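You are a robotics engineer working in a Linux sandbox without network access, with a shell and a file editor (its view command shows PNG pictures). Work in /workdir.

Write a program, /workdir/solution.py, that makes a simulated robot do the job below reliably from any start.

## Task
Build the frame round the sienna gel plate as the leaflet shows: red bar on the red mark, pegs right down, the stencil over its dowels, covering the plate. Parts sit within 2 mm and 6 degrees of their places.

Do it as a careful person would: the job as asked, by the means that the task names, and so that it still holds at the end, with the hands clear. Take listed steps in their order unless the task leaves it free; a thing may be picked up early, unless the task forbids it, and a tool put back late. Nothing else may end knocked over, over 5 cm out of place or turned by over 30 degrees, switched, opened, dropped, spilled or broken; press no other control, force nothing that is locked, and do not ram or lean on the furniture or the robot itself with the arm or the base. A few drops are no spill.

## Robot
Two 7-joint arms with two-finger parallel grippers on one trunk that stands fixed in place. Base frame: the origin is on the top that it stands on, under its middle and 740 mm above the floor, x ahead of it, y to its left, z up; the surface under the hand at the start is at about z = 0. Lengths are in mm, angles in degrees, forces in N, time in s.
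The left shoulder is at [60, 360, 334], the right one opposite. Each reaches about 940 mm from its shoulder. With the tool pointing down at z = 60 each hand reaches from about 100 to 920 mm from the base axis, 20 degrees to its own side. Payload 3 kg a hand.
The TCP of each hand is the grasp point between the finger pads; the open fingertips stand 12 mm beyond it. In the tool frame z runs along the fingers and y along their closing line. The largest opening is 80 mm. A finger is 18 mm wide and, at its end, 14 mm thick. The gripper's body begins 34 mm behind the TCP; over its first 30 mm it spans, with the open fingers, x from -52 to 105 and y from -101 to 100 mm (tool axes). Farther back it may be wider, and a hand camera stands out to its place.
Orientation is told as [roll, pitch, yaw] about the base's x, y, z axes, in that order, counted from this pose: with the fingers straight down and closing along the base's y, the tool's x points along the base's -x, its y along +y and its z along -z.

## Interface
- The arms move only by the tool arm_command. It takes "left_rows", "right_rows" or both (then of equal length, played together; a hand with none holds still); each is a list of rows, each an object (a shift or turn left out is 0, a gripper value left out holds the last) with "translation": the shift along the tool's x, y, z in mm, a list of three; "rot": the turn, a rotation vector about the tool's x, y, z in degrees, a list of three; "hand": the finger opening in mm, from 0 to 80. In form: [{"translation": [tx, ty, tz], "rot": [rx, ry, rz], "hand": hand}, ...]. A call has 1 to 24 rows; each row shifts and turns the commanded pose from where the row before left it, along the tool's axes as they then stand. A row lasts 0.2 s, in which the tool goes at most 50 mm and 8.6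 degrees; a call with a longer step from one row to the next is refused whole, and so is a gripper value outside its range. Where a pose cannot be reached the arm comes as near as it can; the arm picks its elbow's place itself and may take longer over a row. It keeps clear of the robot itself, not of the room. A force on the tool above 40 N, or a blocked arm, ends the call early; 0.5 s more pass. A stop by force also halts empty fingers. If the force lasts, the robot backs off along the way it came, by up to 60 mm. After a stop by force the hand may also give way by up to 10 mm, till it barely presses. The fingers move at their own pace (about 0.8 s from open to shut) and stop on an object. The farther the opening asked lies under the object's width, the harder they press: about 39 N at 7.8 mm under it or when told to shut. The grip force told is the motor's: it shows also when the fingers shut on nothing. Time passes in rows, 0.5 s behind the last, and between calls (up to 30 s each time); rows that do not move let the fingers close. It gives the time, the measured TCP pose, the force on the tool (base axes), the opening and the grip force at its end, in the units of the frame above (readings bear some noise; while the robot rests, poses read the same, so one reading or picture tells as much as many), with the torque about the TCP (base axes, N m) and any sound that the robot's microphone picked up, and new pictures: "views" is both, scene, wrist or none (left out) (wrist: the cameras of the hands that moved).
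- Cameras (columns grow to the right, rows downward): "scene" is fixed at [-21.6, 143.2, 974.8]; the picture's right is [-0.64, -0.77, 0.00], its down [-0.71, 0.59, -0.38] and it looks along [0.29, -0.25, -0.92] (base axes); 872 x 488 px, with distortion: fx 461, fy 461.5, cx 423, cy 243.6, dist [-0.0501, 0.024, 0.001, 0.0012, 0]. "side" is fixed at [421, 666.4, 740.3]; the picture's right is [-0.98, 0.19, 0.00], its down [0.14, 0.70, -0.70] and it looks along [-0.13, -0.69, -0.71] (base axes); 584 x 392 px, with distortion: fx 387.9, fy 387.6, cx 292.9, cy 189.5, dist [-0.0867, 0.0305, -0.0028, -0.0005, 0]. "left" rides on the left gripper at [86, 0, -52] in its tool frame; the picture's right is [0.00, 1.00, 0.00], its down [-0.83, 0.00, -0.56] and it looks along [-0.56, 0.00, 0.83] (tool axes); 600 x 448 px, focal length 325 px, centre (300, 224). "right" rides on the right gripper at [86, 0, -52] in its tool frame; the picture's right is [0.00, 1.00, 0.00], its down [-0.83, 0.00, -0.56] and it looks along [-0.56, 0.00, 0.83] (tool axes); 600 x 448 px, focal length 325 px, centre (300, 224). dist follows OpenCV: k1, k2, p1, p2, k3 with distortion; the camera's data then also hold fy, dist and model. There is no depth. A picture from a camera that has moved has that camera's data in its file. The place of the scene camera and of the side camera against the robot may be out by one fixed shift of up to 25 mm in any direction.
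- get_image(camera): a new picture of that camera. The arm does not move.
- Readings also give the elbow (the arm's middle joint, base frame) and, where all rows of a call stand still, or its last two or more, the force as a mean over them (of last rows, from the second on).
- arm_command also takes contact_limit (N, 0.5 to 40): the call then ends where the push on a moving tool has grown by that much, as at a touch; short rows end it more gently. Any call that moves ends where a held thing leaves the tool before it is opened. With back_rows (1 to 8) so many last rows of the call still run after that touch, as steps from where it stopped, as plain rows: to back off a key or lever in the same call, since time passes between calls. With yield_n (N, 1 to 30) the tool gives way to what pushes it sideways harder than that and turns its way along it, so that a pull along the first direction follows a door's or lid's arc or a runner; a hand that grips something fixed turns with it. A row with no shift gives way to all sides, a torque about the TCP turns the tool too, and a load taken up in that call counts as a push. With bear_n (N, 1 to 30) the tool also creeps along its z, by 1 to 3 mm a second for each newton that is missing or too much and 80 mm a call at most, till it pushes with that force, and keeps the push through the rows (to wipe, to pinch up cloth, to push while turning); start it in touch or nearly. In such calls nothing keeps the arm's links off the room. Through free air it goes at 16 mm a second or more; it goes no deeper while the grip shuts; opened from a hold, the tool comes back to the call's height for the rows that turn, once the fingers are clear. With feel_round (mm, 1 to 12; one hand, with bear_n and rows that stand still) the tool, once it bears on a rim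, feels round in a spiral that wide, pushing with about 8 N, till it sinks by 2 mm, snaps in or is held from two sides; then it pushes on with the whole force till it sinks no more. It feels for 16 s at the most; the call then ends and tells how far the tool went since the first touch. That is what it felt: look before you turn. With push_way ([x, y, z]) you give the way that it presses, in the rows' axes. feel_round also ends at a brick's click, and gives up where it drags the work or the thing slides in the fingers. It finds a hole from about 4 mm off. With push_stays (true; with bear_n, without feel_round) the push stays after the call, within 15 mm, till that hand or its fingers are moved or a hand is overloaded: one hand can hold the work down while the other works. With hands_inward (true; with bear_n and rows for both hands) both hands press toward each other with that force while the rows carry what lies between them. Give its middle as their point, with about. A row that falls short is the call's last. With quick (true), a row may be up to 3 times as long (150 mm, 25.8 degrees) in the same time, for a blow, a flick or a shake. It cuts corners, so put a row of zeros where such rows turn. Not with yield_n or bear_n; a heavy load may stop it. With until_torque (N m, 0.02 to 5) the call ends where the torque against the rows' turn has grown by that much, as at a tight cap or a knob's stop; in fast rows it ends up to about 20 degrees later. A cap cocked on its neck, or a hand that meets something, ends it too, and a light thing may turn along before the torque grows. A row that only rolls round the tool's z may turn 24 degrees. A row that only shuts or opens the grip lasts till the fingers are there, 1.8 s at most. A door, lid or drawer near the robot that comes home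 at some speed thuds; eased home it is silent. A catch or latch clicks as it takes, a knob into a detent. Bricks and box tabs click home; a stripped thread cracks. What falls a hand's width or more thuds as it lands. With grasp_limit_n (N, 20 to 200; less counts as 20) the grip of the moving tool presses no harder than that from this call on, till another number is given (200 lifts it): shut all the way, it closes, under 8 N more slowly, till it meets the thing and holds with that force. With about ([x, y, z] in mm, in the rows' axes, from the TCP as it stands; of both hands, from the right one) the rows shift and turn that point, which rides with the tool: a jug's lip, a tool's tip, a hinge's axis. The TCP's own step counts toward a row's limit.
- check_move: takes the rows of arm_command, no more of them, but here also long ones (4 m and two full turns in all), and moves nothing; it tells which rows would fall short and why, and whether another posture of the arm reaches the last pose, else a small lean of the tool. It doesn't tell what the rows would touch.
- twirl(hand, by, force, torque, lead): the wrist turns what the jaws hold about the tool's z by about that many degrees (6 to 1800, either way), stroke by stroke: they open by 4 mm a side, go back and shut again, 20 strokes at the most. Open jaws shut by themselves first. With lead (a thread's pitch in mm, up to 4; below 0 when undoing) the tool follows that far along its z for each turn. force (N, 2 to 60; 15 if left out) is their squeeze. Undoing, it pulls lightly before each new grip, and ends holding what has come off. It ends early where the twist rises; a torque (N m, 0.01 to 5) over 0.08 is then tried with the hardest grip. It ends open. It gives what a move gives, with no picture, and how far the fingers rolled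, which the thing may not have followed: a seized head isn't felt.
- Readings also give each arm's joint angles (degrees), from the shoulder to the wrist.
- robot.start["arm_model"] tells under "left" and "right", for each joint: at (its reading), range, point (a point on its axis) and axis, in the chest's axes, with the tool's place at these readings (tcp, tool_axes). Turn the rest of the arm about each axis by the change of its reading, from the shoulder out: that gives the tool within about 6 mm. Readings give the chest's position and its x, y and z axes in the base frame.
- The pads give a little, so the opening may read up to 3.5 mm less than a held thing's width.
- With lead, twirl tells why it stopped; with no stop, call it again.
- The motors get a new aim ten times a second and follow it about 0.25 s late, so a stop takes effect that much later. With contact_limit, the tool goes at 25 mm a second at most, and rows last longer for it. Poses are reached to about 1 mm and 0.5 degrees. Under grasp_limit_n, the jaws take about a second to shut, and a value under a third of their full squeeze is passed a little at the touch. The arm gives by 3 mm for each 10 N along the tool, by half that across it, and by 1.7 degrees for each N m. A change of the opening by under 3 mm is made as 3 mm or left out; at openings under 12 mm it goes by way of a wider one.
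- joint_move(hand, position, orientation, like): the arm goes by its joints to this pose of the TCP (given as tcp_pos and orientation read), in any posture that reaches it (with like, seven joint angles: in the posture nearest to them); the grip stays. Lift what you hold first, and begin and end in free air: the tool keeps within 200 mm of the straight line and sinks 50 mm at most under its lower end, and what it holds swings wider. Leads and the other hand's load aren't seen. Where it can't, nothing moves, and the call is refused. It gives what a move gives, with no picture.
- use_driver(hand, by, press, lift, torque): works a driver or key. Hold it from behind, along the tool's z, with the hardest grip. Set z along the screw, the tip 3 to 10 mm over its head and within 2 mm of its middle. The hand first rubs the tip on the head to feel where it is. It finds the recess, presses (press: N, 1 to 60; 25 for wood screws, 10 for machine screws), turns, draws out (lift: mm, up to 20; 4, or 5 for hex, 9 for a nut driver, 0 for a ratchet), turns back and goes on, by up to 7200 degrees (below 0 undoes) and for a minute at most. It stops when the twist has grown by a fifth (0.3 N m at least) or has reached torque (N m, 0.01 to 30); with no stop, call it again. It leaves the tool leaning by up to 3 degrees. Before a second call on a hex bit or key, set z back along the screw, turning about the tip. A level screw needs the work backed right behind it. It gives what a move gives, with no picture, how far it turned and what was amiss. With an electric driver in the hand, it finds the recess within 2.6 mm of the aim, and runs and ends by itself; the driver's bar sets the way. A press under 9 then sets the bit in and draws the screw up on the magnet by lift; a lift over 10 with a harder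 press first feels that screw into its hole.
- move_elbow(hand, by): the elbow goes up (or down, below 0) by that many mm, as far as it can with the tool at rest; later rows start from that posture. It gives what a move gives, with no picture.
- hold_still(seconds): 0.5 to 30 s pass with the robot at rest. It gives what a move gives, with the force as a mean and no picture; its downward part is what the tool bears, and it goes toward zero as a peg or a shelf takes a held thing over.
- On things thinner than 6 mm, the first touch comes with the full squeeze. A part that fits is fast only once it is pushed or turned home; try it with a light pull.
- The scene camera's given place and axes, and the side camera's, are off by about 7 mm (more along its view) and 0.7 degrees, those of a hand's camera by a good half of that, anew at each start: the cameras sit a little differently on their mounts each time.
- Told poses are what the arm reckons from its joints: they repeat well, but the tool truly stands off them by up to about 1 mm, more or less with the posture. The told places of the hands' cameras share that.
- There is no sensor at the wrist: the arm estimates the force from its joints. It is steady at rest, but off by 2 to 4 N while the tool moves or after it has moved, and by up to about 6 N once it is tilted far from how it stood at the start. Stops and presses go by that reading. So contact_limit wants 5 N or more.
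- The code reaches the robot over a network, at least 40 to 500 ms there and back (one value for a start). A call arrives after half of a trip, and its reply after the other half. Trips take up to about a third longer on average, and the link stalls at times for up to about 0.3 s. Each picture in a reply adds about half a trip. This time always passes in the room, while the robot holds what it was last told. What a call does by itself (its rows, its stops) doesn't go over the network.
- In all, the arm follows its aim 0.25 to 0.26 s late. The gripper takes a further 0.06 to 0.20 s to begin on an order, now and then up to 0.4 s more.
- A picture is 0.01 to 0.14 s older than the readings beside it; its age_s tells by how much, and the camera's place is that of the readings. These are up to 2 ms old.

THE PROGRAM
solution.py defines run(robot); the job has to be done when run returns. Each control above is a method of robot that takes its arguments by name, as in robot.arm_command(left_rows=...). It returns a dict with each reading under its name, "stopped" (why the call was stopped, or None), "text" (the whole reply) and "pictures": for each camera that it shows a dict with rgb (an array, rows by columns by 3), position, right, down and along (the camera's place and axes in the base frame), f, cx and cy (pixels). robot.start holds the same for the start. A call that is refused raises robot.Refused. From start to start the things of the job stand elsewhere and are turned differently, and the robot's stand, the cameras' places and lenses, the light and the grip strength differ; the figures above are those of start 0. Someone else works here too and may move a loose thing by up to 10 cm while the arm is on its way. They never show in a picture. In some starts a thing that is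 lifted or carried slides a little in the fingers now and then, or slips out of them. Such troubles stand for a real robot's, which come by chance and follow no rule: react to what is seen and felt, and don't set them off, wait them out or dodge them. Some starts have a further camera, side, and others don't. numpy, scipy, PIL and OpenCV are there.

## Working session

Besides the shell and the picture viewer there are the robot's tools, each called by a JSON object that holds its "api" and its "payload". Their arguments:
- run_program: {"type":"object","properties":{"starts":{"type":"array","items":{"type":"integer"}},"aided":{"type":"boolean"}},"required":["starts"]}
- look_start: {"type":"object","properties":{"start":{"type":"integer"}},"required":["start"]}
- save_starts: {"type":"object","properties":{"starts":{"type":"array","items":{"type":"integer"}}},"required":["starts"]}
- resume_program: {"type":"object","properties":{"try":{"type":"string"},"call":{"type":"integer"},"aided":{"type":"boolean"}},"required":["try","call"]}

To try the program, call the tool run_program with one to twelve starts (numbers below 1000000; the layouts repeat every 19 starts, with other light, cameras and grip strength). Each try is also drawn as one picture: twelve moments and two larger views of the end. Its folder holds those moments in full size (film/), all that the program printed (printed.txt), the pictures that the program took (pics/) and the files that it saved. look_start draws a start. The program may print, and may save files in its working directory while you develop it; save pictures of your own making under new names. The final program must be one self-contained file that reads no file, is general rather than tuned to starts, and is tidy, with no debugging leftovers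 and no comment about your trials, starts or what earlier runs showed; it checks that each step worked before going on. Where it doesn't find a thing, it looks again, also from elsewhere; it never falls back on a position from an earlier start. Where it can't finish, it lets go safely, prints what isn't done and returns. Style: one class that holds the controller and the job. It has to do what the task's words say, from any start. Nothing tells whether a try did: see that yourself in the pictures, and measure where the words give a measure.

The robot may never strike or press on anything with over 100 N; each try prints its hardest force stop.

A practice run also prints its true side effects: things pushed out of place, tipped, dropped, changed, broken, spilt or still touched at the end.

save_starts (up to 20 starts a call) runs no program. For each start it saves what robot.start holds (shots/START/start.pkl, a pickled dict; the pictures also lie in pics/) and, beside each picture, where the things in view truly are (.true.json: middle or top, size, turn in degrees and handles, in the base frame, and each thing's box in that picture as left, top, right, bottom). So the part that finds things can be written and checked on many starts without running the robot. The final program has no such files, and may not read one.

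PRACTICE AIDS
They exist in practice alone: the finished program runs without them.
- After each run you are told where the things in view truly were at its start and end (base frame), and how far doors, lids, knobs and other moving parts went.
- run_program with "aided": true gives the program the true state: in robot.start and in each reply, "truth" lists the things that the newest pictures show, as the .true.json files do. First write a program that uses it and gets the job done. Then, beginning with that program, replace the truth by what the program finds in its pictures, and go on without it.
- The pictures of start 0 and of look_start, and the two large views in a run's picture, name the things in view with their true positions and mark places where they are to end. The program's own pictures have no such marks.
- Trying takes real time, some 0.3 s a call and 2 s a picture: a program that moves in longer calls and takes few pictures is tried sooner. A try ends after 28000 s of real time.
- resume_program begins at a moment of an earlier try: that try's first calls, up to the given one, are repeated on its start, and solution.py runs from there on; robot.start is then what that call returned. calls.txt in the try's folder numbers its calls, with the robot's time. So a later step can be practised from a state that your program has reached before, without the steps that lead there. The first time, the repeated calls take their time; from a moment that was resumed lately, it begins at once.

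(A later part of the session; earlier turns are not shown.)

```bash
cd /workdir && cat src/d_find.py src/e_plan.py
```

```text
    # ------------------------------------------------------------------ finding things

    def likeness(self, view, model):
        """For each pixel, from 0 to 1, how well it has the model's colour."""
        red, green, blue = np.log(view.image + 4).transpose(2, 0, 1)
        around = np.log(cv2.medianBlur(view.image[..., 2].astype(np.uint8), 61) + 4.0)
        if model.colour[2, 1] < 0:
            around = np.maximum(around, np.median(blue))
        cast = self.casts[view.hand]
        tint = np.dstack([red - green - cast[0], blue - green - cast[1], blue - around])
        excess = (tint - np.clip(tint, *model.colour.T)) / [0.05, 0.06, 0.12]
        return np.exp(-(excess ** 2).sum(2)).astype(np.float32)

    def patches(self, view, likeness, length, width, height):
        """Level patches of this size, at this height, that stand out in the likeness: (match, pose)."""
        layers = np.dstack([likeness, np.log(view.image + 8)])
        cell, eye, along = (2.0 if length > 50 else 1.0), view.camera[:3, 3], view.camera[:3, 2]
        middle = eye + along * (height - eye[2]) / along[2]
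        count = int(2.2 * norm(middle - eye) / cell)
        lens = np.array([[view.focal, 0, view.centre[0]], [0, view.focal, view.centre[1]], [0, 0, 1]])
        inner, rim, outer = (tuple(int((size + margin) / cell) // 2 * 2 + 1 for size in (length, width))
                             for margin in (0, 4, 24))
        found = []
        for yaw in np.arange(0, 180, 400 / length) if length > width else [0]:
            plane = frame(*middle, yaw=yaw) @ frame(-count * cell / 2, -count * cell / 2)
            mapping = lens @ (inv(view.camera) @ plane)[:3, [0, 1, 3]] @ np.diag([cell, cell, 1])
            flat = cv2.warpPerspective(layers, mapping, (count, count), flags=cv2.WARP_INVERSE_MAP | cv2.INTER_LINEAR,
                                       borderMode=cv2.BORDER_REPLICATE)
            inside, near, far = (cv2.boxFilter(flat[..., 0], -1, box, normalize=False) for box in (inner, rim, outer))
            match = inside / (np.prod(inner) + far - near)
            across_x, across_y = (cv2.transform(np.abs(cv2.Sobel(flat, -1, *way)), np.array([[0, 1, 1, 1]]))
                                  for way in ((1, 0), (0, 1)))
            edge = cv2.blur((across_y - across_x) / (across_y + across_x + 0.6), (inner[0], 1))
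            score = match * (1 + np.roll(edge, inner[1] // 2, 0) + np.roll(edge, -(inner[1] // 2), 0))
            for row, column in np.argwhere((score == cv2.dilate(score, np.ones((9, 9)))) & (match > 0.3)):
                found.append((score[row, column], match[row, column], plane, column * cell, row * cell))
        best = []
        for _, match, plane, *place in sorted(found, key=lambda peak: -peak[0])[:200]:
            pose = plane @ frame(*place)
            if len(best) < 7 and all(norm(pose[:2, 3] - other[:2, 3]) > max(10, length / 5) for _, other in best):
                best.append((float(match), pose))
        return best

    @staticmethod
    def fingers(view):
        return finger_shape(view.opening)[0], view.tool

    @staticmethod
    def relief(things, margin=0):
        """A map of the heights of these (model, pose) things, each widened by margin mm."""
        heights = np.zeros((1800 // CELL, 900 // CELL), np.float32)
        solids = [placed(pose, corners) for model, pose in things for corners in model.solids]
        for corners in sorted(solids, key=lambda corners: corners[:, 2].max()):
            outline = cv2.convexHull(np.round((corners[:, :2] + [0, 900]) / CELL).astype(np.int32))
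            cv2.fillConvexPoly(heights, outline, float(corners[:, 2].max()))
        return cv2.dilate(heights, np.ones((2 * margin // CELL + 1,) * 2))

    @staticmethod
    def height_at(heights, points):
        cells = np.round((points[..., :2] + [0, 900]) / CELL).astype(int)
        return heights[np.clip(cells[..., 1], 0, len(heights) - 1), np.clip(cells[..., 0], 0, heights.shape[1] - 1)]

    def fixed_things(self):
        """The board, the base and what has been built on it, as (model, pose)."""
        built = [(KINDS[slot.kind], self.base @ slot.pose) for slot in self.slots if slot.done]
        return [(BOARD, self.base), (FITTINGS, self.base), (BASE, self.base), *built]

    def rests(self, view, patch, height, floors):
        """The patch slid along its line of sight to each level where a thing of this height can stand."""
        eye, found = view.camera[:3, 3], []
        ray = (patch[:3, 3] - eye) / (patch[2, 3] - eye[2])
        for floor in np.unique(np.round(floors)):
            spot = eye + ray * (floor + height - eye[2])
            under = spot + np.array(list(product((-3, 3), (-3, 3), (0,))))
            if any((np.abs(self.height_at(heights, under) - floor) < 1).any() for heights in floors):
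                found.append(nudged(patch, spot - height * UP - patch[:3, 3]))
        return found

    def find(self, view, name):
        """What in the view may be a part of this kind, the surest first."""
        model, fixed = KINDS[name], self.fixed_things()
        floors = [self.relief(fixed[:1]), self.relief([fixed[0], *fixed[2:]])]
        solid = cv2.erode(floors[1], np.ones((3, 3)))
        if name in self.last_seen:
            others = fixed + [(KINDS[part.kind], part.pose) for part in self.parts if part.kind != name]
            floors += [self.relief(others, margin) for margin in ((0,) if model.rods else (10, 50))]
        likeness, found = self.likeness(view, model), []
        for corners in [placed(pose, corners) for other, pose in fixed if other is model for corners in model.solids]:
            cv2.fillConvexPoly(likeness, cv2.convexHull(self.project(view, corners)[0].astype(np.int32)), 0)
        if name == 'dowel':
            rim, local = self.project(view, placed(self.base, TRAY_RIM))
            if local[:, 2].min() > 50:
                cv2.polylines(likeness, [rim.astype(np.int32)], True, 0, int(7 * view.focal / local[:, 2].mean()))
        for size, stances in model.stances:
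            for match, patch in self.patches(view, likeness, *size[:2], size[2] + 12):
                for guess in [rest @ stance for rest in self.rests(view, patch, size[2], floors) for stance in stances]:
                    pose, quality = self.fit_loose(model, guess, view)
                    if name in self.last_seen and quality * match > 0.16:
                        pose, quality = self.refit_widely(model, pose, quality, view)
                    points = placed(pose, model.points)
                    shown = self.visible(view, points, [self.fingers(view)]).mean()
                    sunk = (points[:, 2] < self.height_at(solid, points) - 5).mean()
                    merit = quality * match * shown * (sunk < 0.08) * (1 if pose[2, 2] > 0.9 else 0.8)
                    found.append(SimpleNamespace(kind=name, pose=pose, merit=merit))
        return sorted(found, key=lambda part: -part.merit)

    def fit_loose(self, model, guess, view, reach=4):
        """Fits a part that rests as guessed. A long one may lean on something, if that fits clearly better."""
        covers, upright = self.fixed_things(), np.abs(guess[2, :3]) > 0.9
        resting = np.r_[np.where(upright, 0.3, 3), np.where(upright, 3, 0.2)]
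        if model.rods:
            return self.fit(model, guess, [view], resting, covers, reach)
        guesses = [guess @ frame(y=y) for y in (-3, 3)]
        level, leaning = (self.best_fit(model, guesses, [view], doubt, covers, reach + 1)
                          for doubt in (resting, (4, 3, 3, 3 if model is KINDS['stencil'] else 0.2, 3, 3)))
        return leaning if leaning[1] > level[1] + 0.1 else level

    def refit_widely(self, model, pose, quality, view):
        """Gives a middling fit of a long part a second chance: it may lie farther along, or tipped on an edge."""
        if model.rods or not 0.3 < quality < 0.66:
            return pose, quality
        slid = [pose @ frame(x) for x in (-24, -16, -8, 8, 16, 24)]
        tipped = [raised(pose, 5) @ frame(x, roll=roll) for x in (-8, 0, 8) for roll in (18, -18)]
        fits = [self.best_fit(model, guesses, [view], doubt, self.fixed_things(), 6)
                for guesses, doubt in ((slid, (3, 3, 0.5, 0.2, 0.5, 3)), (tipped, (4, 3, 3, 3, 3, 3)))]
        better = [fit for fit, least in zip(fits, (0.5, 0.7)) if fit[1] > least]
        return max([(pose, quality), *better], key=lambda fit: fit[1])

    def look_down(self, hand, x, y, height=340):
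        """Takes a picture straight down from this place."""
        self.use(hand)
        self.travel(hand, tool_pose((x, y, height), 0, CAMERA_LEAN) @ frame(*-CAMERA_PLACE), opening=80, look=True)
        return self.view(hand)

    def assembly(self):
        """One model of the base with the bars that are in place."""
        pieces = [(BASE, frame()), *((KINDS[slot.kind], slot.pose) for slot in self.slots[:4] if slot.done)]
        solids = [placed(pose, corners) for model, pose in pieces for corners in model.solids]
        return SimpleNamespace(points=np.vstack([placed(pose, model.points) for model, pose in pieces]),
                               tangents=np.vstack([model.tangents @ pose[:3, :3].T for model, pose in pieces]),
                               boxes=np.array([np.c_[corners.min(0), corners.max(0)] for corners in solids]), rods=())

    def track_base(self, view, covers=()):
        """Follows the base, which shifts a little with its board under the work."""
        pose, quality = self.fit(self.assembly(), self.base, [view], (3, 3, 1.5, 0.2, 0.2, 0.6),
                                 [*self.fixed_things()[7:], *covers])
        self.base_lost = quality < 0.4
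        if self.base_lost:
            raise RuntimeError('the base is not seen where it was')
        self.base = frame(*pose[:3, 3], yaw=heading(pose[:3, 0]))

    def find_base(self):
        """Finds the base by its red mark, or by the red bar once that covers the mark."""
        length, width, _ = (KINDS['red bar'] if self.slots[2].done else BASE).stances[0][0]
        for hand, x, y in (('right', 330, -40), ('right', 330, -300), ('left', 330, 240), ('left', 380, 0)):
            view = self.look_down(hand, x, y)
            self.calibrate_on_fingers(view)
            patches = self.patches(view, self.likeness(view, BASE), length, width, 24 + 16 * self.slots[2].done)
            guesses = [frame(*patch[:2, 3], 12, yaw=heading(patch[:3, 0])) @ stance
                       for _, patch in patches for stance in BASE.stances[0][1]]
            pose, quality = self.best_fit(self.assembly(), guesses, [view], (5, 5, 3, 0.5, 0.5, 2), reach=10)
            if quality > 0.5:
                self.base, self.base_lost = frame(*pose[:3, 3], yaw=heading(pose[:3, 0])), False
                return
        raise RuntimeError('the base is not found')

    def calibrate(self, hand):
        """Sets the camera's place by the fingers, and its lean and colour cast by the level wooden base."""
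        for height in (290, 260, 320):
            view = self.look_down(hand, self.base[0, 3] + 10, self.base[1, 3], height)
            self.calibrate_on_fingers(view)
            pose, quality = self.fit(self.assembly(), self.base, [view], (5, 5, 5, 1, 1, 1))
            view.camera = nudged(view.camera, turn=np.degrees(np.cross(pose[:3, 2], UP)))
            if quality > 0.5 and self.calibrate_on_fingers(view, 0.5) > 0.5:
                self.track_base(view)
                wood = placed(self.base, list(product((-92, -84, 90), range(-70, 71, 10), (0,))))
                red, green, blue = np.log(np.median(self.sample(view.image, self.project(view, wood[None])[0])[0], 0) + 4)
                self.casts[hand] = red - green, blue - green
                return view
        raise RuntimeError(f'the {hand} camera cannot be calibrated')

    def loose(self, name):
        return [part for part in self.parts if part.kind == name]

    def forget(self, part):
        self.parts = [other for other in self.parts if other is not part]

    def lost(self, name, pose, how):
        """The failure that a part is gone from this pose, where the search for it will begin."""
        self.last_seen[name] = pose[:3, 3]
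        return RuntimeError(f'the {name} {how}')

    def missing(self, name):
        return sum(slot.kind == name and not slot.done for slot in self.slots) - len(self.loose(name))

    def note_parts(self, view, names, doubtful):
        """Adds what the view shows of these kinds to the list of loose parts, and keeps the surest.

        With doubtful, a weaker likeness is enough."""
        for name in names:
            model = KINDS[name]
            seats = [(slot.done, self.base @ slot.pose) for slot in self.slots if slot.kind == name]
            if all(done for done, _ in seats):
                continue
            taken = [seat for done, seat in seats if done]
            found = [part for part in self.find(view, name) if part.merit > 0.15]
            least = (0.25 if model.rods else 0.36) * (0.7 if doubtful else 1)
            for part, wrong in product(found, self.mistaken):
                part.merit *= 0.75 if wrong.kind == name and self.clash(model, part.pose, wrong.pose) else 1
            kept = []
            for part in sorted(found + self.loose(name), key=lambda part: -part.merit):
                others = taken + [other.pose for other in kept]
                if part.merit > least and not any(self.clash(model, part.pose, o) for o in others):
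                    kept.append(part)
                    part.rivals = [rival.pose for rival in found if norm(rival.pose[:3, 3] - part.pose[:3, 3]) < 30]
            self.parts = [part for part in self.parts if part.kind != name] + kept[:sum(not done for done, _ in seats)]

    @staticmethod
    def clash(model, pose, other):
        """Whether two parts of one kind would be in each other's place."""
        offset = np.abs(placed(inv(other), pose[:3, 3]))
        return norm(pose[:2, 3] - other[:2, 3]) < 22 if model.rods else offset[0] < 150 and norm(offset[1:]) < 17

    def survey(self, names, near=None, doubtful=False):
        """Looks down from one place after another till no part of these kinds is missing."""
        places = self.base[:3, 3] + [
            (25, -280, 315), (25, 280, 315), (10, 0, 315), (-85, 220, 255), (-85, -230, 255),
            (60, 400, 315), (60, -400, 315), (-80, 0, 255), (80, 170, 235), (80, -170, 235)]
        if near is not None:
            first = np.clip(near + 300 * UP, places.min(0), [*places.max(0)[:2], 280])
            places = [first, *sorted(places, key=lambda place: norm(place - first))]
        for x, y, height in places:
            if not any(self.missing(name) for name in names):
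                break
            hand = 'left' if y > self.base[1, 3] / 2 else 'right'
            if self.reaches(hand, [tool_pose((x, y, height), 0, CAMERA_LEAN) @ frame(*-CAMERA_PLACE)]):
                self.note_parts(self.look_down(hand, x, y, height), names, doubtful)

    # ------------------------------------------------------------------ choosing hand and grip

    def obstacles(self, but=None):
        """All that the hands must keep off, as (model, pose)."""
        things = [(KINDS[part.kind], part.pose) for part in self.parts if part is not but]
        return things if self.base is None else [*things, *self.fixed_things(), (SURROUNDINGS, self.base)]

    def clearance(self, heights, pose, points):
        points = placed(pose, points)
        return (points[:, 2] - self.height_at(heights, points)).min()

    def strain(self, hand, pose):
        """How awkward the pose is for that arm: near 0 is easy, and 10 or more is out of reach."""
        reach = norm(self.arm_span(hand, pose))
        yaw, middle = self.wrist_yaw(hand, pose)
        return (np.interp(reach, (305, 320, 345, 420, 680, 770, 800, 815), (10, 3, 1, 0, 0, 1, 3, 10))
                + np.interp(abs(yaw - middle), (0, 100, 145, 160), (0, 0.3, 1.5, 10)))

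    @staticmethod
    def grip_at(pose, height, yaw=0, pitch=0, slide=0):
        """The tool with the lowest corner of its fingertips this high above the pose's origin."""
        lean = np.radians(pitch)
        return pose @ frame(slide) @ tool_pose((0, 0, height + TIP * np.cos(lean) + 9 * abs(np.sin(lean))), yaw, pitch)

    @staticmethod
    def roll_of(pose):
        """How far a bar is rolled from right way up, in whole quarter turns."""
        return 90 * np.round(heading(pose[2, [2, 1]]) / 90)

    def grips(self, part, for_hand_over=False):
        """The ways to take the part, as (cost, tool pose, width between the fingers)."""
        model, pose = KINDS[part.kind], part.pose
        if model.rods and abs(pose[2, 2]) > 0.8:
            upright = frame(*pose[:3, 3])
            return [(abs(pitch) / 14, self.grip_at(upright, model.tips, yaw, pitch), model.width)
                    for yaw in range(0, 360, 15) for pitch in (0, 15, -15, 22, -22, 30, -30, 40)]
        if model.rods:
            level = frame(*pose[:3, 3], yaw=heading(pose[:3, 2]))
            if for_hand_over:
                return [(-pitch / 14, self.grip_at(level, -4.5, 0, pitch, -11), model.width) for pitch in (0, -12)]
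            pitches = (0, 12, -12, 22, -22, 32)
            sideways = [(abs(pitch) / 14 + abs(skew) / 14 + abs(slide) / 8 + (tips + 4.5) / 2,
                         self.grip_at(level, tips, yaw + skew, pitch, slide), model.width + abs(skew) / 4)
                        for yaw, skew, pitch, slide, tips in product(
                            (0, 180), (0, 20, -20, 40, -40), pitches, (0, 7, -7, 14, -14), (-4.5, -1))]
            endways = [(2 + abs(pitch) / 14 + abs(slide) / 4 + (tips + 4.5) / 2,
                        self.grip_at(level @ frame(yaw=90), tips, yaw, pitch, slide), 36)
                       for yaw, pitch, slide, tips in product((0, 180), pitches, (0, 4, -4, 7, -7), (-4.5, -1, 4))]
            return sideways + endways
        level = pose if part.kind == 'stencil' else pose @ frame(roll=-heading(pose[2, [2, 1]]))
        if for_hand_over:
            return [(0, self.grip_at(level, -2, yaw, 0, slide), model.width) for yaw, slide in ((0, -42), (180, 42))]
        slides = [slide for slide in (0, 15, -15, 30, -30, 53, -53, 112, -112) if abs(slide) <= model.boxes[0, 0, 1]]
        return [(abs(pitch) / 9 + abs(slide) / 20 + lift / 2,
                 self.grip_at(level, model.tips + lift, yaw, pitch, slide), model.width)
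                for yaw, pitch, slide, lift in product((0, 180), (0, 12, -12, 20), slides, (0, 2, 3.5))]

    @staticmethod
    def as_held(name, pose, grip):
        """A part's pose in the tool's frame once the fingers have shut on it: they centre it, and square a flat one."""
        held = inv(grip) @ pose
        held[1, 3] = 0
        return held if KINDS[name].rods else squared(held, (0, 1, 0))

    def plan(self, part, grips, goals):
        """Chooses hand, grip and opening to bring the part to one of its goals, or gives None.

        goals holds the poses of the part that will do, for each hand."""
        heights, options = self.relief(self.obstacles(but=part) + ROBOT_ROOM, 2), []
        for cost, grip, width in grips:
            spare = next((spare for spare in (18, 10, 6) if self.clearance(heights, grip, hand_points(width + spare)) > 0.3), 0)
            for hand in HANDS if spare else ():
                effort = cost + self.strain(hand, grip) + (18 - spare) / 6
                effort += sum(self.alike(plan, hand, grip) for plan in self.tried)
                if effort < 10:
                    options.append((effort, hand, grip, width, spare))
        plans = []
        for effort, hand, grip, width, spare in sorted(options, key=lambda option: option[0])[:150]:
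            hold = inv(self.as_held(part.kind, part.pose, grip))
            puts = [goal @ hold for goal in goals[hand]]
            costs = [self.strain(hand, put) + abs(self.wrist_yaw(hand, put)[0] - self.wrist_yaw(hand, grip)[0]) / 250
                     + 10 * (self.clearance(heights, put, hand_points(width)[72:]) < 2) for put in puts]
            plans += [SimpleNamespace(cost=effort + costs[index], hand=hand, grip=grip, width=width, spare=spare,
                                      put=puts[index], goal=index) for index in np.argsort(costs)[:2]]
        for _ in range(40):
            best = min(plans, key=lambda plan: plan.cost, default=None)
            if best is None or best.cost >= 10:
                break
            if self.reaches(best.hand, [best.grip, best.put]):
                self.tried.append(best)
                return best
            for plan in plans:
                plan.cost += 10 if plan is best else 0.4 * self.alike(best, plan.hand, plan.grip)
        return None

    def easiest(self, goals):
        """The hand, and the one of these poses, that its shut fingers reach most easily."""
        heights = self.relief(self.obstacles(), 2)
        for hand, goal in sorted(product(HANDS, goals), key=lambda option: self.strain(*option)):
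            if self.clearance(heights, raised(goal, 1.5), hand_points(0)) > 0 and self.reaches(hand, [goal]):
                return hand, goal
        raise RuntimeError('no hand reaches the place')

    @staticmethod
    def alike(plan, hand, grip):
        """Whether the plan takes its part with this hand and much the same grip."""
        return plan.hand == hand and norm(plan.grip[:3, 3] - grip[:3, 3]) < 12 and norm(gap(plan.grip, grip)[1]) < 32

    def free_spots(self, part):
        """Poses for the part, resting as it does now, on clear stretches of the board: a few for each heading."""
        points = KINDS[part.kind].points
        heights, level, spots = self.relief(self.obstacles(but=part), 24), self.base[2, 3] - 12, []
        resting = nudged(part.pose, -part.pose[:3, 3])
        if part.kind != 'peg' or abs(resting[2, 2]) > 0.3:
            resting = squared(resting, UP)
        for yaw in range(0, 360, 45):
            poses = [self.base @ frame(x, y, -12 - placed(resting, points)[:, 2].min(), yaw=yaw) @ resting
                     for x, y in product(range(114, -41, -22), range(-330, 331, 22))]
            poses = [pose for pose in poses if np.abs(self.height_at(heights, placed(pose, points[::6])) - level).max() < 1]
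            spots += sorted(poses, key=lambda pose: norm(pose[:2, 3] - [400, 0]) + norm(gap(pose, part.pose)[0]) / 2)[:9:2]
        return spots

    def lanes(self, part):
        """The (from, to) poses between which the shut fingers can push a lying rod onto open ground."""
        heights = self.relief(self.obstacles(but=part) + ROBOT_ROOM, 2)
        top = placed(part.pose, KINDS[part.kind].points)[:, 2].max()
        for turn, yaw, depth, aside in product(range(0, 360, 15), range(0, 360, 90), (9, 4), (0, 5, -5)):
            lane = frame(*part.pose[:2, 3], top, yaw=turn) @ frame(y=aside)
            way = [self.grip_at(lane, -depth, yaw, slide=slide) for slide in range(-36, 29, 8)]
            ground = self.height_at(heights, placed(lane, [(x, 0, 0) for x in range(25, 80, 6)]))
            if (ground.max() < top - 10 and ground.min() > self.base[2, 3] - 14
                    and all(self.clearance(heights, pose, hand_points(0)) > 0.3 for pose in way)):
                yield way[0], way[-1]

    def handy(self, spot, seat):
        """Whether one grip from above serves to take a part from the spot to its seat."""
        return any(sum(self.strain(hand, self.grip_at(pose, 0, yaw)) for pose in (spot, seat)) < 2
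                   for hand in HANDS for yaw in (0, 180))
```

```bash
cd /workdir && cat src/f_job.py; cat dev/final.py dev/build.py dev/sum.sh dev/drops.py
```

```text
    # ------------------------------------------------------------------ taking and handing over

    def look_again(self, hand, part, spread):
        """Fits the part anew in the hand's last picture. Gives the motion from its old pose to the new one."""
        model, view, before = KINDS[part.kind], self.view(hand), part.pose
        guesses = [before, *(nudged(before, shift) for shift in product((-spread, spread), (-spread, spread), (0,)))]
        fits = [self.fit_loose(model, guess, view, 7) for guess in guesses + part.rivals]
        best = max(fits, key=lambda fit: fit[1] - min(0.1, 0.01 * norm(np.hstack(gap(before, fit[0])))))
        pose, quality = self.refit_widely(model, *best, view)
        if quality < (0.3 if model.rods else 0.5):
            self.forget(part)
            self.mistaken.append(part)
            raise self.lost(part.kind, before, 'is not where it was seen')
        part.pose, part.rivals = pose, []
        shift, turn = gap(before, pose)
        if norm(shift) > 8 or pose[:3, 2] @ before[:3, 2] < 0.94:
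            raise RuntimeError(f'the {part.kind} rests otherwise than it seemed')
        if model.rods:
            turn = UP * wrapped(heading(pose[:3, 2]) - heading(before[:3, 2])) * (abs(pose[2, 2]) < 0.8)
        return nudged(before, shift, turn) @ inv(before)

    def take(self, part, plan):
        """Grips the part and lifts it. It looks on the way down, and again before the fingers shut."""
        hand, grip = plan.hand, plan.grip
        self.travel(hand, raised(grip, 65), opening=max(50, plan.width + plan.spare), look=True)
        grip = self.look_again(hand, part, 3) @ grip
        self.move(hand, [raised(grip, 30)], 15, opening=plan.width + plan.spare)
        self.move(hand, [raised(grip, 6)], 4, contact_limit=10)
        self.move(hand, [grip], 2, contact_limit=10, look=True)
        in_sight = self.visible(self.view(hand), placed(part.pose, KINDS[part.kind].points), self.fixed_things()).mean() > 0.55
        if in_sight and norm(gap(grip, self.look_again(hand, part, 2) @ grip)[0]) > 4:
            raise RuntimeError(f'the {part.kind} is not between the fingers')
        self.forget(part)
        self.grasp(hand, part.kind, part.pose, plan.width)
        self.rise(hand, 20, 5)

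    def grasp(self, hand, name, pose, width):
        """Shuts the fingers on the part at this pose."""
        held = self.as_held(name, pose, self.tool(hand))
        self.set_fingers(hand, 0)
        if not 4 < self.opening(hand) < width + 6:
            raise self.lost(name, pose, 'is not between the shut fingers')
        self.load = SimpleNamespace(hand=hand, kind=name, pose=held)

    def release(self, hand, spare=8):
        """Opens the fingers a little, makes sure that they are free, and draws them up."""
        self.load = None
        for _ in range(3):
            self.set_fingers(hand, min(80, self.opening(hand) + spare))
            if self.state[f'{hand}_grip_force'] < 5:
                break
        self.rise(hand, 30, 7)

    def fit_load(self, view):
        """Finds out how the load lies in the fingers, where it may have slid."""
        model, expected = KINDS[self.load.kind], view.tool @ self.load.pose
        near = [(0, 0, 0), (0, 3, 0), (0, 6, 0), (4, 0, 0), (-4, 0, 0), (0, 1, 5), (0, 1, -5), (0, 1, 11), (0, 1, -11)]
        doubt, fits = (0.5, 0.5, 1.5, 0.7, 0.7, 1) if model.rods else (1.5, 1, 2, 0.5, 1, 1), []
        for slides in (near, product((0, 5, -5, 10, -10), (-10, -5, 0, 4), (0,))):
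            fits += [self.fit(model, view.tool @ frame(x, 0, z, pitch=pitch) @ self.load.pose, [view], doubt, reach=6)
                     for x, z, pitch in slides]
            pose, quality = max(fits, key=lambda fit: fit[1] - min(0.15, 0.035 * norm(np.hstack(gap(expected, fit[0])))))
            if quality > 0.45 or model.rods:
                break
        if quality < 0.25 or self.opening(view.hand) < 4:
            raise RuntimeError(f'the {self.load.kind} is not seen in the fingers')
        self.load.pose = inv(view.tool) @ pose
        return model, pose

    def set_down(self, spot):
        """Lowers the load onto a free spot and lets go."""
        hand, name = self.load.hand, self.load.kind
        put = spot @ inv(self.load.pose)
        self.travel(hand, raised(put, 14))
        self.play(hand, self.rows(self.tool(hand), [raised(put, -1)], 1.2, 2), contact_limit=7)
        self.release(hand)
        self.parts.append(SimpleNamespace(kind=name, pose=spot, merit=0.5, rivals=[]))

    def hand_over(self, part, plan, second):
        """Takes the part and holds it out aslant. The other hand takes it with the second grip, told in its axes."""
        self.take(part, plan)
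        giver, taker = plan.hand, self.other(plan.hand)
        self.travel(giver, plan.put, look=True)
        model, pose = self.fit_load(self.view(giver))
        grip = pose @ second
        self.travel(taker, grip @ frame(z=-110), opening=40)
        self.move(taker, [grip @ frame(z=-50)], 20, look=True)
        covers = [(finger_shape(self.opening(giver))[0], self.tool(giver))]
        seen, quality = self.fit(model, pose, [self.view(taker)], (2, 2, 0.7, 1, 1, 1), covers)
        if quality < 0.25:
            raise RuntimeError(f'the {part.kind} is not seen in the other hand')
        grip = nudged(grip, seen[:3, 3] - pose[:3, 3])
        self.move(taker, [grip @ frame(z=-22)], 10)
        self.move(taker, [grip], 3, contact_limit=10)
        self.grasp(taker, part.kind, seen, model.width)
        self.set_fingers(giver, 40)
        back = self.tool(giver) @ frame(z=-55)
        self.move(giver, [back, tool_pose((back[0, 3], 200 * HANDS[giver], 240), self.wrist_yaw(giver, back)[0])], 20)
        self.park(giver)
        if self.wound_up(taker):
            self.rise(taker, 50)
            self.go_by_joints(taker, self.tool(taker))

    def stand_up(self, part, slot):
        """Takes a lying rod by one end, for the other hand to take it lengthwise. Gives whether there was a way."""
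        model, seat, meetings = KINDS[part.kind], self.base @ slot.pose, {}
        for giver, side in HANDS.items():
            can_finish = self.strain(self.other(giver), tool_pose(seat[:3, 3] + 25 * UP)) < 3
            meetings[giver] = [frame(435, 0, 125, pitch=45, yaw=twist - 90 * side) for twist in (0, 20, -20) if can_finish]
        for end in [part.pose] + [part.pose @ frame(roll=180)] * (part.kind == 'dowel'):
            ahead = unit(end[:3, 2])
            across = unit(np.cross(UP, ahead))
            part.pose = end.copy()
            part.pose[:3, :2] = np.c_[np.cross(across, ahead), across]
            plan = self.plan(part, self.grips(part, for_hand_over=True), meetings)
            if plan:
                self.hand_over(part, plan, self.grip_at(frame(), model.tips + 2, 180))
                puts = [seat @ frame(yaw=yaw) @ inv(self.load.pose) for yaw in range(0, 360, 15)]
                easiest = np.argmin([self.strain(self.load.hand, put) for put in puts])
                self.load.pose = self.load.pose @ frame(yaw=-15 * easiest)
                return True
        return False

    def roll_over(self, part):
        """Rolls a bar by a quarter turn, from hand to hand, and lays it down. Gives whether there was a way."""
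        roll = self.roll_of(part.pose)
        turn = 90 * np.sign(roll)
        meetings = {giver: [frame(430, 0, 150, roll - turn / 2, 0, 180 * (turn * side < 0))]
                    for giver, side in HANDS.items()}
        plan = self.plan(part, self.grips(part, for_hand_over=True), meetings)
        if plan:
            first = frame(roll=roll) @ inv(self.as_held(part.kind, part.pose, plan.grip))
            self.hand_over(part, plan, frame(roll=turn - roll) @ frame(yaw=180) @ first)
            self.put_aside()
        return bool(plan)

    def lay_out(self, part, slot):
        """Moves a part to a free spot where it may be easier to take. Gives whether there was a way."""
        spots = [spot for spot in self.free_spots(part) if norm(np.hstack(gap(spot, part.pose))) > 40
                 and (slot.kind != 'stencil' or self.handy(spot, self.base @ slot.pose))]
        plan = self.plan(part, self.grips(part), dict.fromkeys(HANDS, spots))
        if plan:
            self.take(part, plan)
            self.set_down(spots[plan.goal])
        return bool(plan)

    def shove(self, part):
        """Pushes a lying rod out of a corner where no grip gets at it. Gives whether there was a way."""
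        options = sorted(product(HANDS, self.lanes(part)), key=lambda option: self.strain(option[0], option[1][0]))
        for hand, (start, end) in options[:10]:
            if self.reaches(hand, [start, end]):
                self.travel(hand, raised(start, 65), opening=80, look=True)
                self.look_again(hand, part, 3)
                self.forget(part)
                self.last_seen[part.kind] = end[:3, 3]
                self.set_fingers(hand, 0)
                self.move(hand, [raised(start, 20)], 15)
                self.play(hand, self.rows(self.tool(hand), [start, end], 4, 2), contact_limit=10)
                self.rise(hand, 40)
                return True
        return False

    def pick(self, part, slot):
        """Takes a part that is the right way up with a grip that serves to put it in. Gives whether there was a way."""
        turns = range(0, 360, 15 if KINDS[part.kind].rods else 360 if part.kind == 'stencil' else 180)
        goals = [self.base @ slot.pose @ frame(yaw=turn) for turn in turns]
        plan = self.plan(part, self.grips(part), dict.fromkeys(HANDS, goals))
        if plan:
            self.take(part, plan)
            self.load.pose = self.load.pose @ frame(yaw=-turns[plan.goal])
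        return bool(plan)

    # ------------------------------------------------------------------ putting parts in

    def aim(self, slot, lift, aside=0):
        """Holds the load above its place and measures both in one picture. Gives the pose of the place."""
        hand = self.load.hand
        self.travel(hand, self.base @ slot.pose @ frame(0, aside, lift + 8) @ inv(self.load.pose))
        for _ in range(3):
            hover = self.base @ slot.pose @ frame(0, aside, lift)
            self.move(hand, [hover @ inv(self.load.pose)], 5, 2, look=True)
            view = self.view(hand)
            load = self.fit_load(view)
            self.track_base(view, [load])
            shift, turn = gap(load[1], self.base @ slot.pose @ frame(0, aside, lift))
            if norm(shift) < 3 and norm(turn) < 2.5:
                return self.seat(slot, view, [load])
            self.rise(hand, 6)
        raise RuntimeError(f'the {slot.kind} does not stay put in the fingers')

    def seat(self, slot, view, covers=()):
        """Where the part belongs. Pegs, dowels and stencil go by the bar under them, which has a little play."""
        if slot.kind.endswith('bar'):
            return self.base @ slot.pose
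        bar = self.slots[2 if slot.pose[0, 3] > 0 else 3]
        covers = [*covers, *(thing for thing in self.fixed_things()[2:] if thing[0] is not KINDS[bar.kind])]
        pose, quality = self.fit(KINDS[bar.kind], self.base @ bar.pose, [view], (0.5, 0.5, 0.02, 0.02, 0.02, 0.2), covers, 3)
        if quality < 0.35:
            raise RuntimeError(f'the {bar.kind} is not seen in its place')
        return pose @ inv(bar.pose) @ slot.pose

    def roll_in(self, slot, seat, steps):
        """Leads a bar through (along, outward, lift, roll) steps, rolled about its outer lower edge."""
        outward = np.sign(slot.pose[:3, 1] @ slot.pose[:3, 3])
        edge = np.array([0, 10 * outward, KINDS[slot.kind].boxes[:, 2].min()])
        way = [seat @ frame(*(edge + [along, outward * out, lift]), -outward * roll) @ frame(*-edge) @ inv(self.load.pose)
               for along, out, lift, roll in steps]
        hand = self.load.hand
        self.move(hand, way[:1], 4, 2)
        if self.play(hand, self.rows(self.tool(hand), way[1:], 0.7, 0.7)):
            self.play(hand, self.rows(self.tool(hand), way[-2:], 0.7, 0.7))

    def put_side_bar(self, slot):
        """Dips one edge into the pocket, lets the pocket's ends and wall guide it, and lays it flat."""
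        self.roll_in(slot, self.aim(slot, 16), [
            (-1.8, -1.5, 6, 5), (-1.8, -1.5, -0.5, 5), (2, -1.5, -0.5, 5), (-1.5, -1.5, -0.5, 5), (0, -1.5, -0.5, 5),
            (0, 1.8, -0.5, 5), (0, 1.5, -1.5, 0), (0, 0, -2, 0)])
        self.release(self.load.hand, 4.5)

    def put_cross_bar(self, slot):
        """Lays the bar in the side bars' notches, a little off lengthwise, and nudges it home."""
        hand = self.load.hand
        end = -HANDS[hand] * np.sign((self.base @ slot.pose)[1, 0])
        seat = self.aim(slot, 24)
        self.roll_in(slot, seat, [(6 * end, out, lift, roll) for out, lift, roll in (
            (-1.5, 19, 5), (-1.5, 13, 5), (1.8, 13, 5), (1.5, 12, 0), (0, 11, 0), (0, 7.5, 0))])
        self.release(hand, 9)
        self.nudge(hand, slot, seat, end, 0.7)

    def nudge_poses(self, slot, seat, end):
        """The poses in which the shut fingers just touch this end of the seated bar."""
        return [self.grip_at(seat, 4, yaw, slide=(KINDS[slot.kind].points[:, 0].max() + 9) * end) for yaw in (0, 180)]

    def nudge(self, hand, slot, seat, end, beyond):
        """Pushes a bar lengthwise from this end, to a little beyond its place, so that it drops in."""
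        push = min(self.nudge_poses(slot, seat, end), key=lambda pose: self.strain(hand, pose))
        back = seat[:3, 0] * end
        self.travel(hand, nudged(push, 11 * back + 26 * UP), opening=0)
        self.move(hand, [nudged(push, 11 * back)], 4, contact_limit=10)
        self.play(hand, self.rows(self.tool(hand), [nudged(push, -beyond * back)], 1, 1))
        self.move(hand, [nudged(push, 4 * back), nudged(push, 4 * back + 35 * UP)], 6)

    def push_down(self, hand, goal, entry, firmness):
        """Pushes the tool down to the goal step by step, giving way sideways. Gives how far it is short.

        It pushes gently while it is still entry mm or more above the goal, then with up to firmness N."""
        self.play(hand, [{}] * 2)
        idle, before = self.force(hand), np.inf
        for _ in range(45):
            shift, push = gap(self.tool(hand), goal)[0], self.force(hand) - idle
            short = -shift[2]
            bottomed = short < 1 and before - short < 0.4 and push[2] > 6
            if short < -1.2 or bottomed or push[2] > (min(firmness, 17) if short > entry else firmness):
                break
            step = np.r_[np.clip(0.35 * shift[:2] + 0.06 * push[:2], -0.6, 0.6), -2.0] @ self.tool(hand)[:3, :3]
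            before = short
            self.play(hand, [{'translation': (step / 2).tolist()}] * 2 + [{}] * 2)
        self.play(hand, self.rows(self.tool(hand), [raised(self.tool(hand), max(0, push[2] - 3) * 0.3)], 2, 1))
        return short

    def put_straight_in(self, slot, depth, firmness, aside=0):
        """Lowers a peg, a dowel or the stencil by depth mm into its place, feeling round where it catches."""
        hand = self.load.hand
        goal = self.aim(slot, depth + 7, aside) @ inv(self.load.pose)
        self.move(hand, [raised(goal, depth + 6)], 4, 1)
        self.move(hand, [raised(goal, depth + 2)], 1.5, 1)
        for attempt in range(3):
            if attempt:
                down = -UP @ self.tool(hand)[:3, :3]
                self.play(hand, [{}] * 3, bear_n=12, feel_round=2 + attempt, push_way=down.tolist())
                self.rise(hand, 2)
                if short > depth - 4 > -gap(self.tool(hand), goal)[0][2] - 3:
                    goal[:2, 3] = self.tool(hand)[:2, 3]
            short = self.push_down(hand, goal, depth - 2.5, firmness)
            if short < 1.2:
                break
        if short > depth - 4:
            self.rise(hand, 20, 4)
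            raise RuntimeError(f'the {slot.kind} does not go in')
        self.release(hand, 11)

    def stand_over(self, slot, lift, opening):
        """Brings a hand over a place. Gives that hand, and its pose with the fingertips on the seated part."""
        top, seat = KINDS[slot.kind].points[:, 2].max(), self.base @ slot.pose
        hand, goal = self.easiest([self.grip_at(frame(*seat[:3, 3]), top, yaw) for yaw in range(0, 360, 30)])
        self.travel(hand, raised(goal, lift), opening=opening)
        return hand, goal

    def press(self, slot, proud):
        """Presses a part that stands proud of its place down with the shut fingertips."""
        hand, goal = self.stand_over(slot, proud + 25, 0)
        self.move(hand, [raised(goal, proud + 3)], 4)
        self.push_down(hand, goal, np.inf, 33)
        self.rise(hand, 30)
        return hand

    def measure(self, hand, slot):
        """Looks at a place from the hand over it, and from high above.

        Gives the pose of the part there and how far its corners are out along its own axes, or None."""
        model, views = KINDS[slot.kind], []
        self.rise(hand, 35, 20, opening=80, look=True)
        for view in (self.view(hand), self.look_down(hand, self.base[0, 3] + 15, self.base[1, 3], 250)):
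            self.track_base(view, [(model, self.base @ slot.pose)])
            views.append((view, self.base))
        for view, base in views:
            view.camera, view.tool = (self.base @ inv(base) @ pose for pose in (view.camera, view.tool))
        seat = self.base @ slot.pose
        doubt = (0.7, 0.7, 3, 2, 2, 1) if model.rods else (3, 2, 3, 3, 2, 1)
        guesses = [seat @ frame(z=lift) for lift in (0, 3, 8, 14)]
        guesses += [seat @ frame(0, y, 4, roll) for y in (-2, 2) for roll in (24, -24) if slot.kind.endswith('bar')]
        pose, quality = self.best_fit(model, guesses, [view for view, _ in views], doubt, self.fixed_things()[2:], reach=6)
        return (pose, placed(inv(seat) @ pose, model.solids[0]) - model.solids[0]) if quality > 0.35 else None

    def confirm(self, slot, hand=None):
        """Makes sure that the part which was let go in this place sits right down, pressing it if need be."""
        hand = hand or self.stand_over(slot, 30, 80)[0]
        for attempt in range(4):
            found = self.measure(hand, slot)
            if found is None:
                slot.filled = False
                raise self.lost(slot.kind, self.base @ slot.pose, 'is not seen in its place')
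            pose, errors = found
            is_bar, (along, across, proud) = slot.kind.endswith('bar'), errors.mean(0)
            slot.done = proud < 1.2 and np.abs(errors).max() < (1.8 if is_bar else 2.3)
            if slot.done:
                return
            if is_bar and attempt < 3 and np.abs(errors[:, 1]).max() < 3 and abs(along) < 10 and proud < 10:
                end, seat = np.sign(along), self.base @ slot.pose
                hand = self.easiest(self.nudge_poses(slot, seat, end))[0]
                self.nudge(hand, slot, seat, end, 0.7 + 0.7 * attempt)
            elif not is_bar and max(abs(along), abs(across)) < 3:
                hand = self.press(slot, errors[:, 2].max())
            else:
                slot.filled = False
                self.parts.append(SimpleNamespace(kind=slot.kind, pose=pose, merit=0.5, rivals=[]))
                break
        raise RuntimeError(f'the {slot.kind} does not sit right down')

    # ------------------------------------------------------------------ the job

    def fetch(self, slot, moves=3):
        """Gets a part for this place into a hand, the right way up. One that lies on the base is taken first."""
        if self.missing(slot.kind):
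            self.survey([slot.kind], self.last_seen.get(slot.kind))
        if not self.loose(slot.kind):
            self.survey([slot.kind], self.last_seen.get(slot.kind), doubtful=True)
        if not self.loose(slot.kind):
            self.mistaken = []
            raise RuntimeError(f'no {slot.kind} is found')

        def rank(part):
            place = placed(inv(self.base), part.pose[:3, 3])
            return (np.abs(place[:2]) > (105, 130)).any(), part.pose[2, 2] < 0.8, norm(place - slot.pose[:3, 3])
        parts = sorted(self.loose(slot.kind), key=rank)
        for part in parts:
            upright, lying = part.pose[2, 2] > 0.8, KINDS[part.kind].rods and abs(part.pose[2, 2]) < 0.8
            if upright and self.pick(part, slot) or lying and self.stand_up(part, slot):
                return
            rolled = part.kind.endswith('bar') and self.roll_of(part.pose)
            if moves and (rolled and self.roll_over(part) or self.lay_out(part, slot) or lying and self.shove(part)):
                return self.fetch(slot, moves - 1)
        self.mistaken += parts
        self.parts = [part for part in self.parts if part.kind != slot.kind]
        raise RuntimeError(f'no hand can take the {slot.kind}')

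    def install(self, slot):
        if self.base_lost:
            self.find_base()
        if slot.filled:
            return self.confirm(slot)
        self.fetch(slot)
        hand = self.load.hand
        if slot.kind == 'side bar':
            self.put_side_bar(slot)
        elif slot.kind == 'peg':
            self.put_straight_in(slot, 23.6, 28)
        elif slot.kind == 'dowel':
            self.put_straight_in(slot, 16, 32)
        elif slot.kind == 'stencil':
            self.put_straight_in(slot, 20, 15, aside=28)
        else:
            self.put_cross_bar(slot)
        slot.filled = True
        self.confirm(slot, hand)

    def put_aside(self):
        """Sets the load down on a free spot or, failing that, on whatever lies under it."""
        hand = self.load.hand
        try:
            self.rise(hand, 25, 5)
            upright = tool_pose(self.tool(hand)[:3, 3], self.wrist_yaw(hand, self.tool(hand))[0])
            part = SimpleNamespace(kind=self.load.kind, pose=upright @ self.load.pose)
            spots = sorted(self.free_spots(part), key=lambda spot: self.strain(hand, spot @ inv(self.load.pose)))
            if spots:
                self.set_down(spots[0])
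        except RuntimeError as trouble:
            print(f'Setting down: {trouble}')
        if self.load:
            tool = self.tool(hand)
            self.last_seen[self.load.kind] = tool[:3, 3]
            self.play(hand, self.rows(tool, [raised(tool, 20 - tool[2, 3])], 2, 2), contact_limit=7)
            self.release(hand)

    def recover(self):
        """Puts down what is still held and draws both hands up."""
        if self.load:
            self.last_seen[self.load.kind] = self.tool(self.load.hand)[:3, 3]
            if self.opening(self.load.hand) > 4:
                self.put_aside()
        self.load = None
        for hand in HANDS:
            if self.tool(hand)[2, 3] < 150:
                self.release(hand)

    def persist(self, title, tries, step, *arguments):
        """Tries a step till it works, clearing up after each failure. Gives whether it worked."""
        for attempt in range(tries + 1):
            try:
                if attempt:
                    self.recover()
                if attempt < tries:
                    step(*arguments)
                    return True
            except (RuntimeError, self.robot.Refused) as trouble:
                print(f'{title}: {trouble}')
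        return False

    def prepare(self):
        """Finds the base, calibrates both hand cameras on it and looks for the parts."""
        self.find_base()
        for hand in HANDS:
            self.calibrate(self.other(hand))
        self.survey(list(KINDS))

    def build(self):
        if self.persist('Looking round', 3, self.prepare):
            for slot in self.slots:
                self.tried = []
                if not self.persist(f'Fitting a {slot.kind}', 12, self.install, slot):
                    break
        for hand in HANDS:
            self.persist('Clearing the hands', 2, self.park, hand)
        left = [slot.kind for slot in self.slots if not slot.done]
        print(f'Not done: {", ".join(left)}.' if left else 'The frame is built.')


def run(robot):
    FrameBuilder(robot).build()
import sys,glob
mode=sys.argv[1]
s=''.join(open(f).read() for f in sorted(glob.glob('/workdir/src/*.py')))
open('/workdir/dev/core.py','w').write(s)
if mode=='dev': s+=''.join(open(f).read() for f in ['/workdir/dev/rec.py']+sys.argv[2:])
else: s+=open('/workdir/dev/final.py').read()
compile(s,'solution.py','exec')
open('/workdir/solution.py','w').write(s); print(len(s.split('\n')),'lines')
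#!/bin/bash
# anomalies of a run:  dev/sum.sh 026
for d in /workdir/runs/$1_*; do echo "== $(basename $d)"; grep '!!\|^##' $d/trace.txt | grep -v "cpu\|frame is built" | cut -c1-${2:-170}; done

# dev only: lets each kind's parts go once somewhere on the way, to practise the recovery
_travel = FrameBuilder.travel; DROPPED = {}
def dropping(self, hand, goal, opening=None, look=False):
    n = sum(s.done for s in self.slots)
    if self.load and self.load.hand == hand and sys._getframe(1).f_code.co_name == 'aim' and n not in DROPPED and n in DROP_AT:
        DROPPED[n] = 1; rng = np.random.default_rng(int(abs(self.robot.start['left_tcp_pos'][0]) * 10) + n + SEED); move = self.move
        def part_way(hand, goals, step=45, turn=8, **k):
            rows = self.rows(self.tool(hand), goals, step, turn); del self.move
            self.play(hand, rows[:max(1, int(len(rows) * rng.uniform(.25, 1.05)))])
            self.set_fingers(hand, 45); self.rise(hand, 25); self.set_fingers(hand, 0)
            say('## DROP', self.load.kind, V(self.tool(hand)[:3, 3]), [(t['centre'], t['tilt']) for t in self.state.get('truth', []) if self.load.kind.split()[0] in t['name'] and 'tilt' in t and norm(np.subtract(t['centre'], self.tool(hand)[:3, 3])[:2]) < 90])
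            raise RuntimeError('dropped on purpose')
        self.move = part_way
    return _travel(self, hand, goal, opening, look)
FrameBuilder.travel = dropping
DROP_AT = range(11); SEED = 0
```

```bash
cd /workdir && cat dev/trace.py dev/rec.py dev/sub.py; tail -30 runs/030_start7/printed.txt | cut -c1-200; ls runs | tail -20; df -h /workdir | tail -1
```

```text
import functools, sys, copy
OUT = open('trace.txt', 'w'); CASES = []
def say(*a): OUT.write(" ".join(map(str, a)) + "\n"); OUT.flush()
def P(T): return '(%.1f %.1f %.1f|z %.2f %.2f %.2f|x%.0f)' % (*T[:3, 3], *T[:3, 2], heading(T[:3, 0]))
def V(v): return '[%s]' % ' '.join('%.1f' % x for x in v)
def tilt(T): return np.degrees(np.arccos(min(1, abs(T[2, 2]))))
def name_of(m): return next((k for k, v in KINDS.items() if v is m), 'base' if len(m.points) > 500 else 'fingers')
def wrap(name, after):
    f = getattr(FrameBuilder, name)
    @functools.wraps(f)
    def g(self, *a, **k):
        if name in ('fit_load', 'measure', 'grasp', 'take', 'survey', 'plan'):
            CASES.append((name, len(self.robot.log) - 1, copy.deepcopy({k: v for k, v in vars(self).items() if k not in ('robot', 'state')}), copy.deepcopy([x for x in a[:2] if not hasattr(x, 'image') and not isinstance(x, list)])))
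        r = f(self, *a, **k); caller = sys._getframe(1).f_code.co_name
        t = after(self, r, caller, *a, **k)
        if t: say('%4d %4.0fs %s: %s' % (len(self.robot.log) - 1, self.state['time_s'], name, t))
        return r
    setattr(FrameBuilder, name, g)
def truths(self, kind, pose, limit=1.6):
    c = [t for t in self.state.get('truth', []) if kind.split()[0] in t['name'] and 'tilt' in t]
    mid = placed(pose, (0, 47, 0) if kind == 'stencil' else (0, 0, 0))
    t = min(c, key=lambda t: norm(np.array(t['centre']) - mid), default=None)
    if not t: return ''
    tt = min(t['tilt'], 180 - t['tilt']); e = mid - t['centre']
    return ' ERR%s t%.0f/%s%s' % (V(e), tilt(pose), tt, ' !!' if np.abs(e).max() > limit or abs(tt - tilt(pose)) > 2.6 else '')
def on_fit(self, r, caller, model, guess, *a, **k):
    d = np.hstack(gap(guess, r[0]))
    if caller in ('hand_over', 'grasp') or caller in ('track_base', 'seat') and (r[1] < .6 or norm(d[:3]) > 2):
        return '%s %s q%.2f %s%s' % (caller, name_of(model), r[1], V(d), ' !!' if r[1] < .45 else '')
wrap('fit', on_fit)
wrap('fit_load', lambda s, r, c, v: '%s held %s w%.1f%s' % (s.load.kind, P(s.load.pose), v.opening, truths(s, s.load.kind, r[1])))
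FITS = []
wrap('fit_loose', lambda s, r, c, m, g, *a: c in ('look_again', '<listcomp>') and FITS.append((r[1], 'q%.2f %s%s' % (r[1], P(r[0]), truths(s, name_of(m), r[0], 2)))))
def flush(s, *a, **k):
    t = FITS and 'hover %s' % max(FITS)[1]; FITS.clear(); return t
wrap('look_again', lambda s, r, c, h, part, spread: '%s %s q%.2f%s' % (part.kind, P(part.pose), (max(FITS)[0], FITS.clear())[0], truths(s, part.kind, part.pose, 2.2)))
wrap('refit_widely', lambda s, r, c, m, p, q, v: c == 'look_again' and r[1] > q and 'q%.2f->%.2f %s !!' % (q, r[1], P(r[0])))
wrap('nudge', lambda s, r, c, h, slot, seat, side, b: c == 'confirm' and '%s %s side %d !!' % (h, slot.kind, side))
wrap('take', lambda *a, **k: None)
wrap('note_parts', lambda s, r, c, v, *a: ' '.join('%s%.2f(%.0f,%.0f,%.0f)' % (p.kind[:4], p.merit, *p.pose[:3, 3]) for p in s.parts))
wrap('reaches', lambda s, r, c, h, g: not r and '%s NO %s %s' % (h, ' '.join(P(x) for x in g), s.robot.log[-1][2]['text'][:140].replace('\n', ' ')))
wrap('plan', lambda s, r, c, p, *a: '%s %s -> ' % (p.kind, P(p.pose)) + ('%s cost %.1f open %d grip %s put %s%s' % (r.hand, r.cost, r.width + r.spare, P(r.grip), P(r.put), ' !!' * int(r.cost > 4)) if r else 'none !!'))
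wrap('grasp', lambda s, r, c, h, *a: '%s w%.1f f%.0f held %s' % (h, s.opening(h), s.state[h + '_grip_force'], P(s.load.pose)))
wrap('push_down', lambda s, r, c, h, g, *a: 'short %.1f off %s%s' % (r, V(gap(g, s.tool(h))[0]), ' !!' * int(r > 1.2)))
wrap('measure', lambda s, r, c, h, slot: r and '%s err mean %s max %.1f base %s%s%s' % (slot.kind, V(r[1].mean(0)), np.abs(r[1]).max(), V(s.base[:3, 3]), truths(s, slot.kind, r[0]), ' !!' * int(np.abs(r[1]).max() > 1.6)))
wrap('way_round', lambda s, r, c, h, g: r and ' '.join(V(x) for x in r))
wrap('recover', lambda s, r, c: flush(s) or 'done')
_print = print
def print(*a): _print(*(str(x)[:100] if 'Traceback' not in str(x) else x for x in a)); say('##', *a)
def dev_main(robot):
    try: FrameBuilder(robot).build()
    finally:
        L = [r for n, k, r in robot.log if 'right_elbow' in r]; y = min(r['right_elbow'][1] for r in L); j = max(r[h + '_joint angles'][3] for r in L for h in HANDS)
        say('elbow y %.0f j4 %.0f joint_moves %d%s' % (y, j, sum(n == 'joint_move' for n, k, r in robot.log), ' !!' * int(y < -470 or j > 168)))
        pickle.dump(CASES, open('cases.pkl', 'wb'))


import pickle, traceback, time
class Recorder:
    def __init__(s, robot):
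        s.r = robot; s.start = robot.start; s.Refused = robot.Refused; s.log = [('start', {}, robot.start)]
    def __getattr__(s, name):
        def call(**kw):
            out = getattr(s.r, name)(**kw)
            s.log.append((name, kw, out))
            if out.get('stopped'): say('## [stop]', len(s.log) - 1, out['stopped'][:110])
            return out
        return call
def run(robot):
    np.set_printoptions(precision=2, suppress=True, linewidth=150)
    rec = Recorder(robot); t = time.process_time()
    try: dev_main(rec)
    except Exception: print(traceback.format_exc())
    finally:
        pickle.dump(rec.log, open('log.pkl', 'wb')); print('cpu %.0f s' % (time.process_time() - t))
def sub(p,*pairs):
    p='/workdir/'+p; s=open(p).read()
    for a,b in pairs:
        assert s.count(a)==1,(p,a,s.count(a)); s=s.replace(a,b)
    open(p,'w').write(s)
The frame is built.
cpu 31 s
030_start11
030_start13
030_start14
030_start15
030_start17
030_start7
031_start19
031_start22
031_start33
031_start35
032_start19
032_start22
032_start33
032_start35
033_start19
034_start19
035_start19
036_start33
037_start35
038_start35
/dev/vda        252G  6.6G   75G   9% /
```

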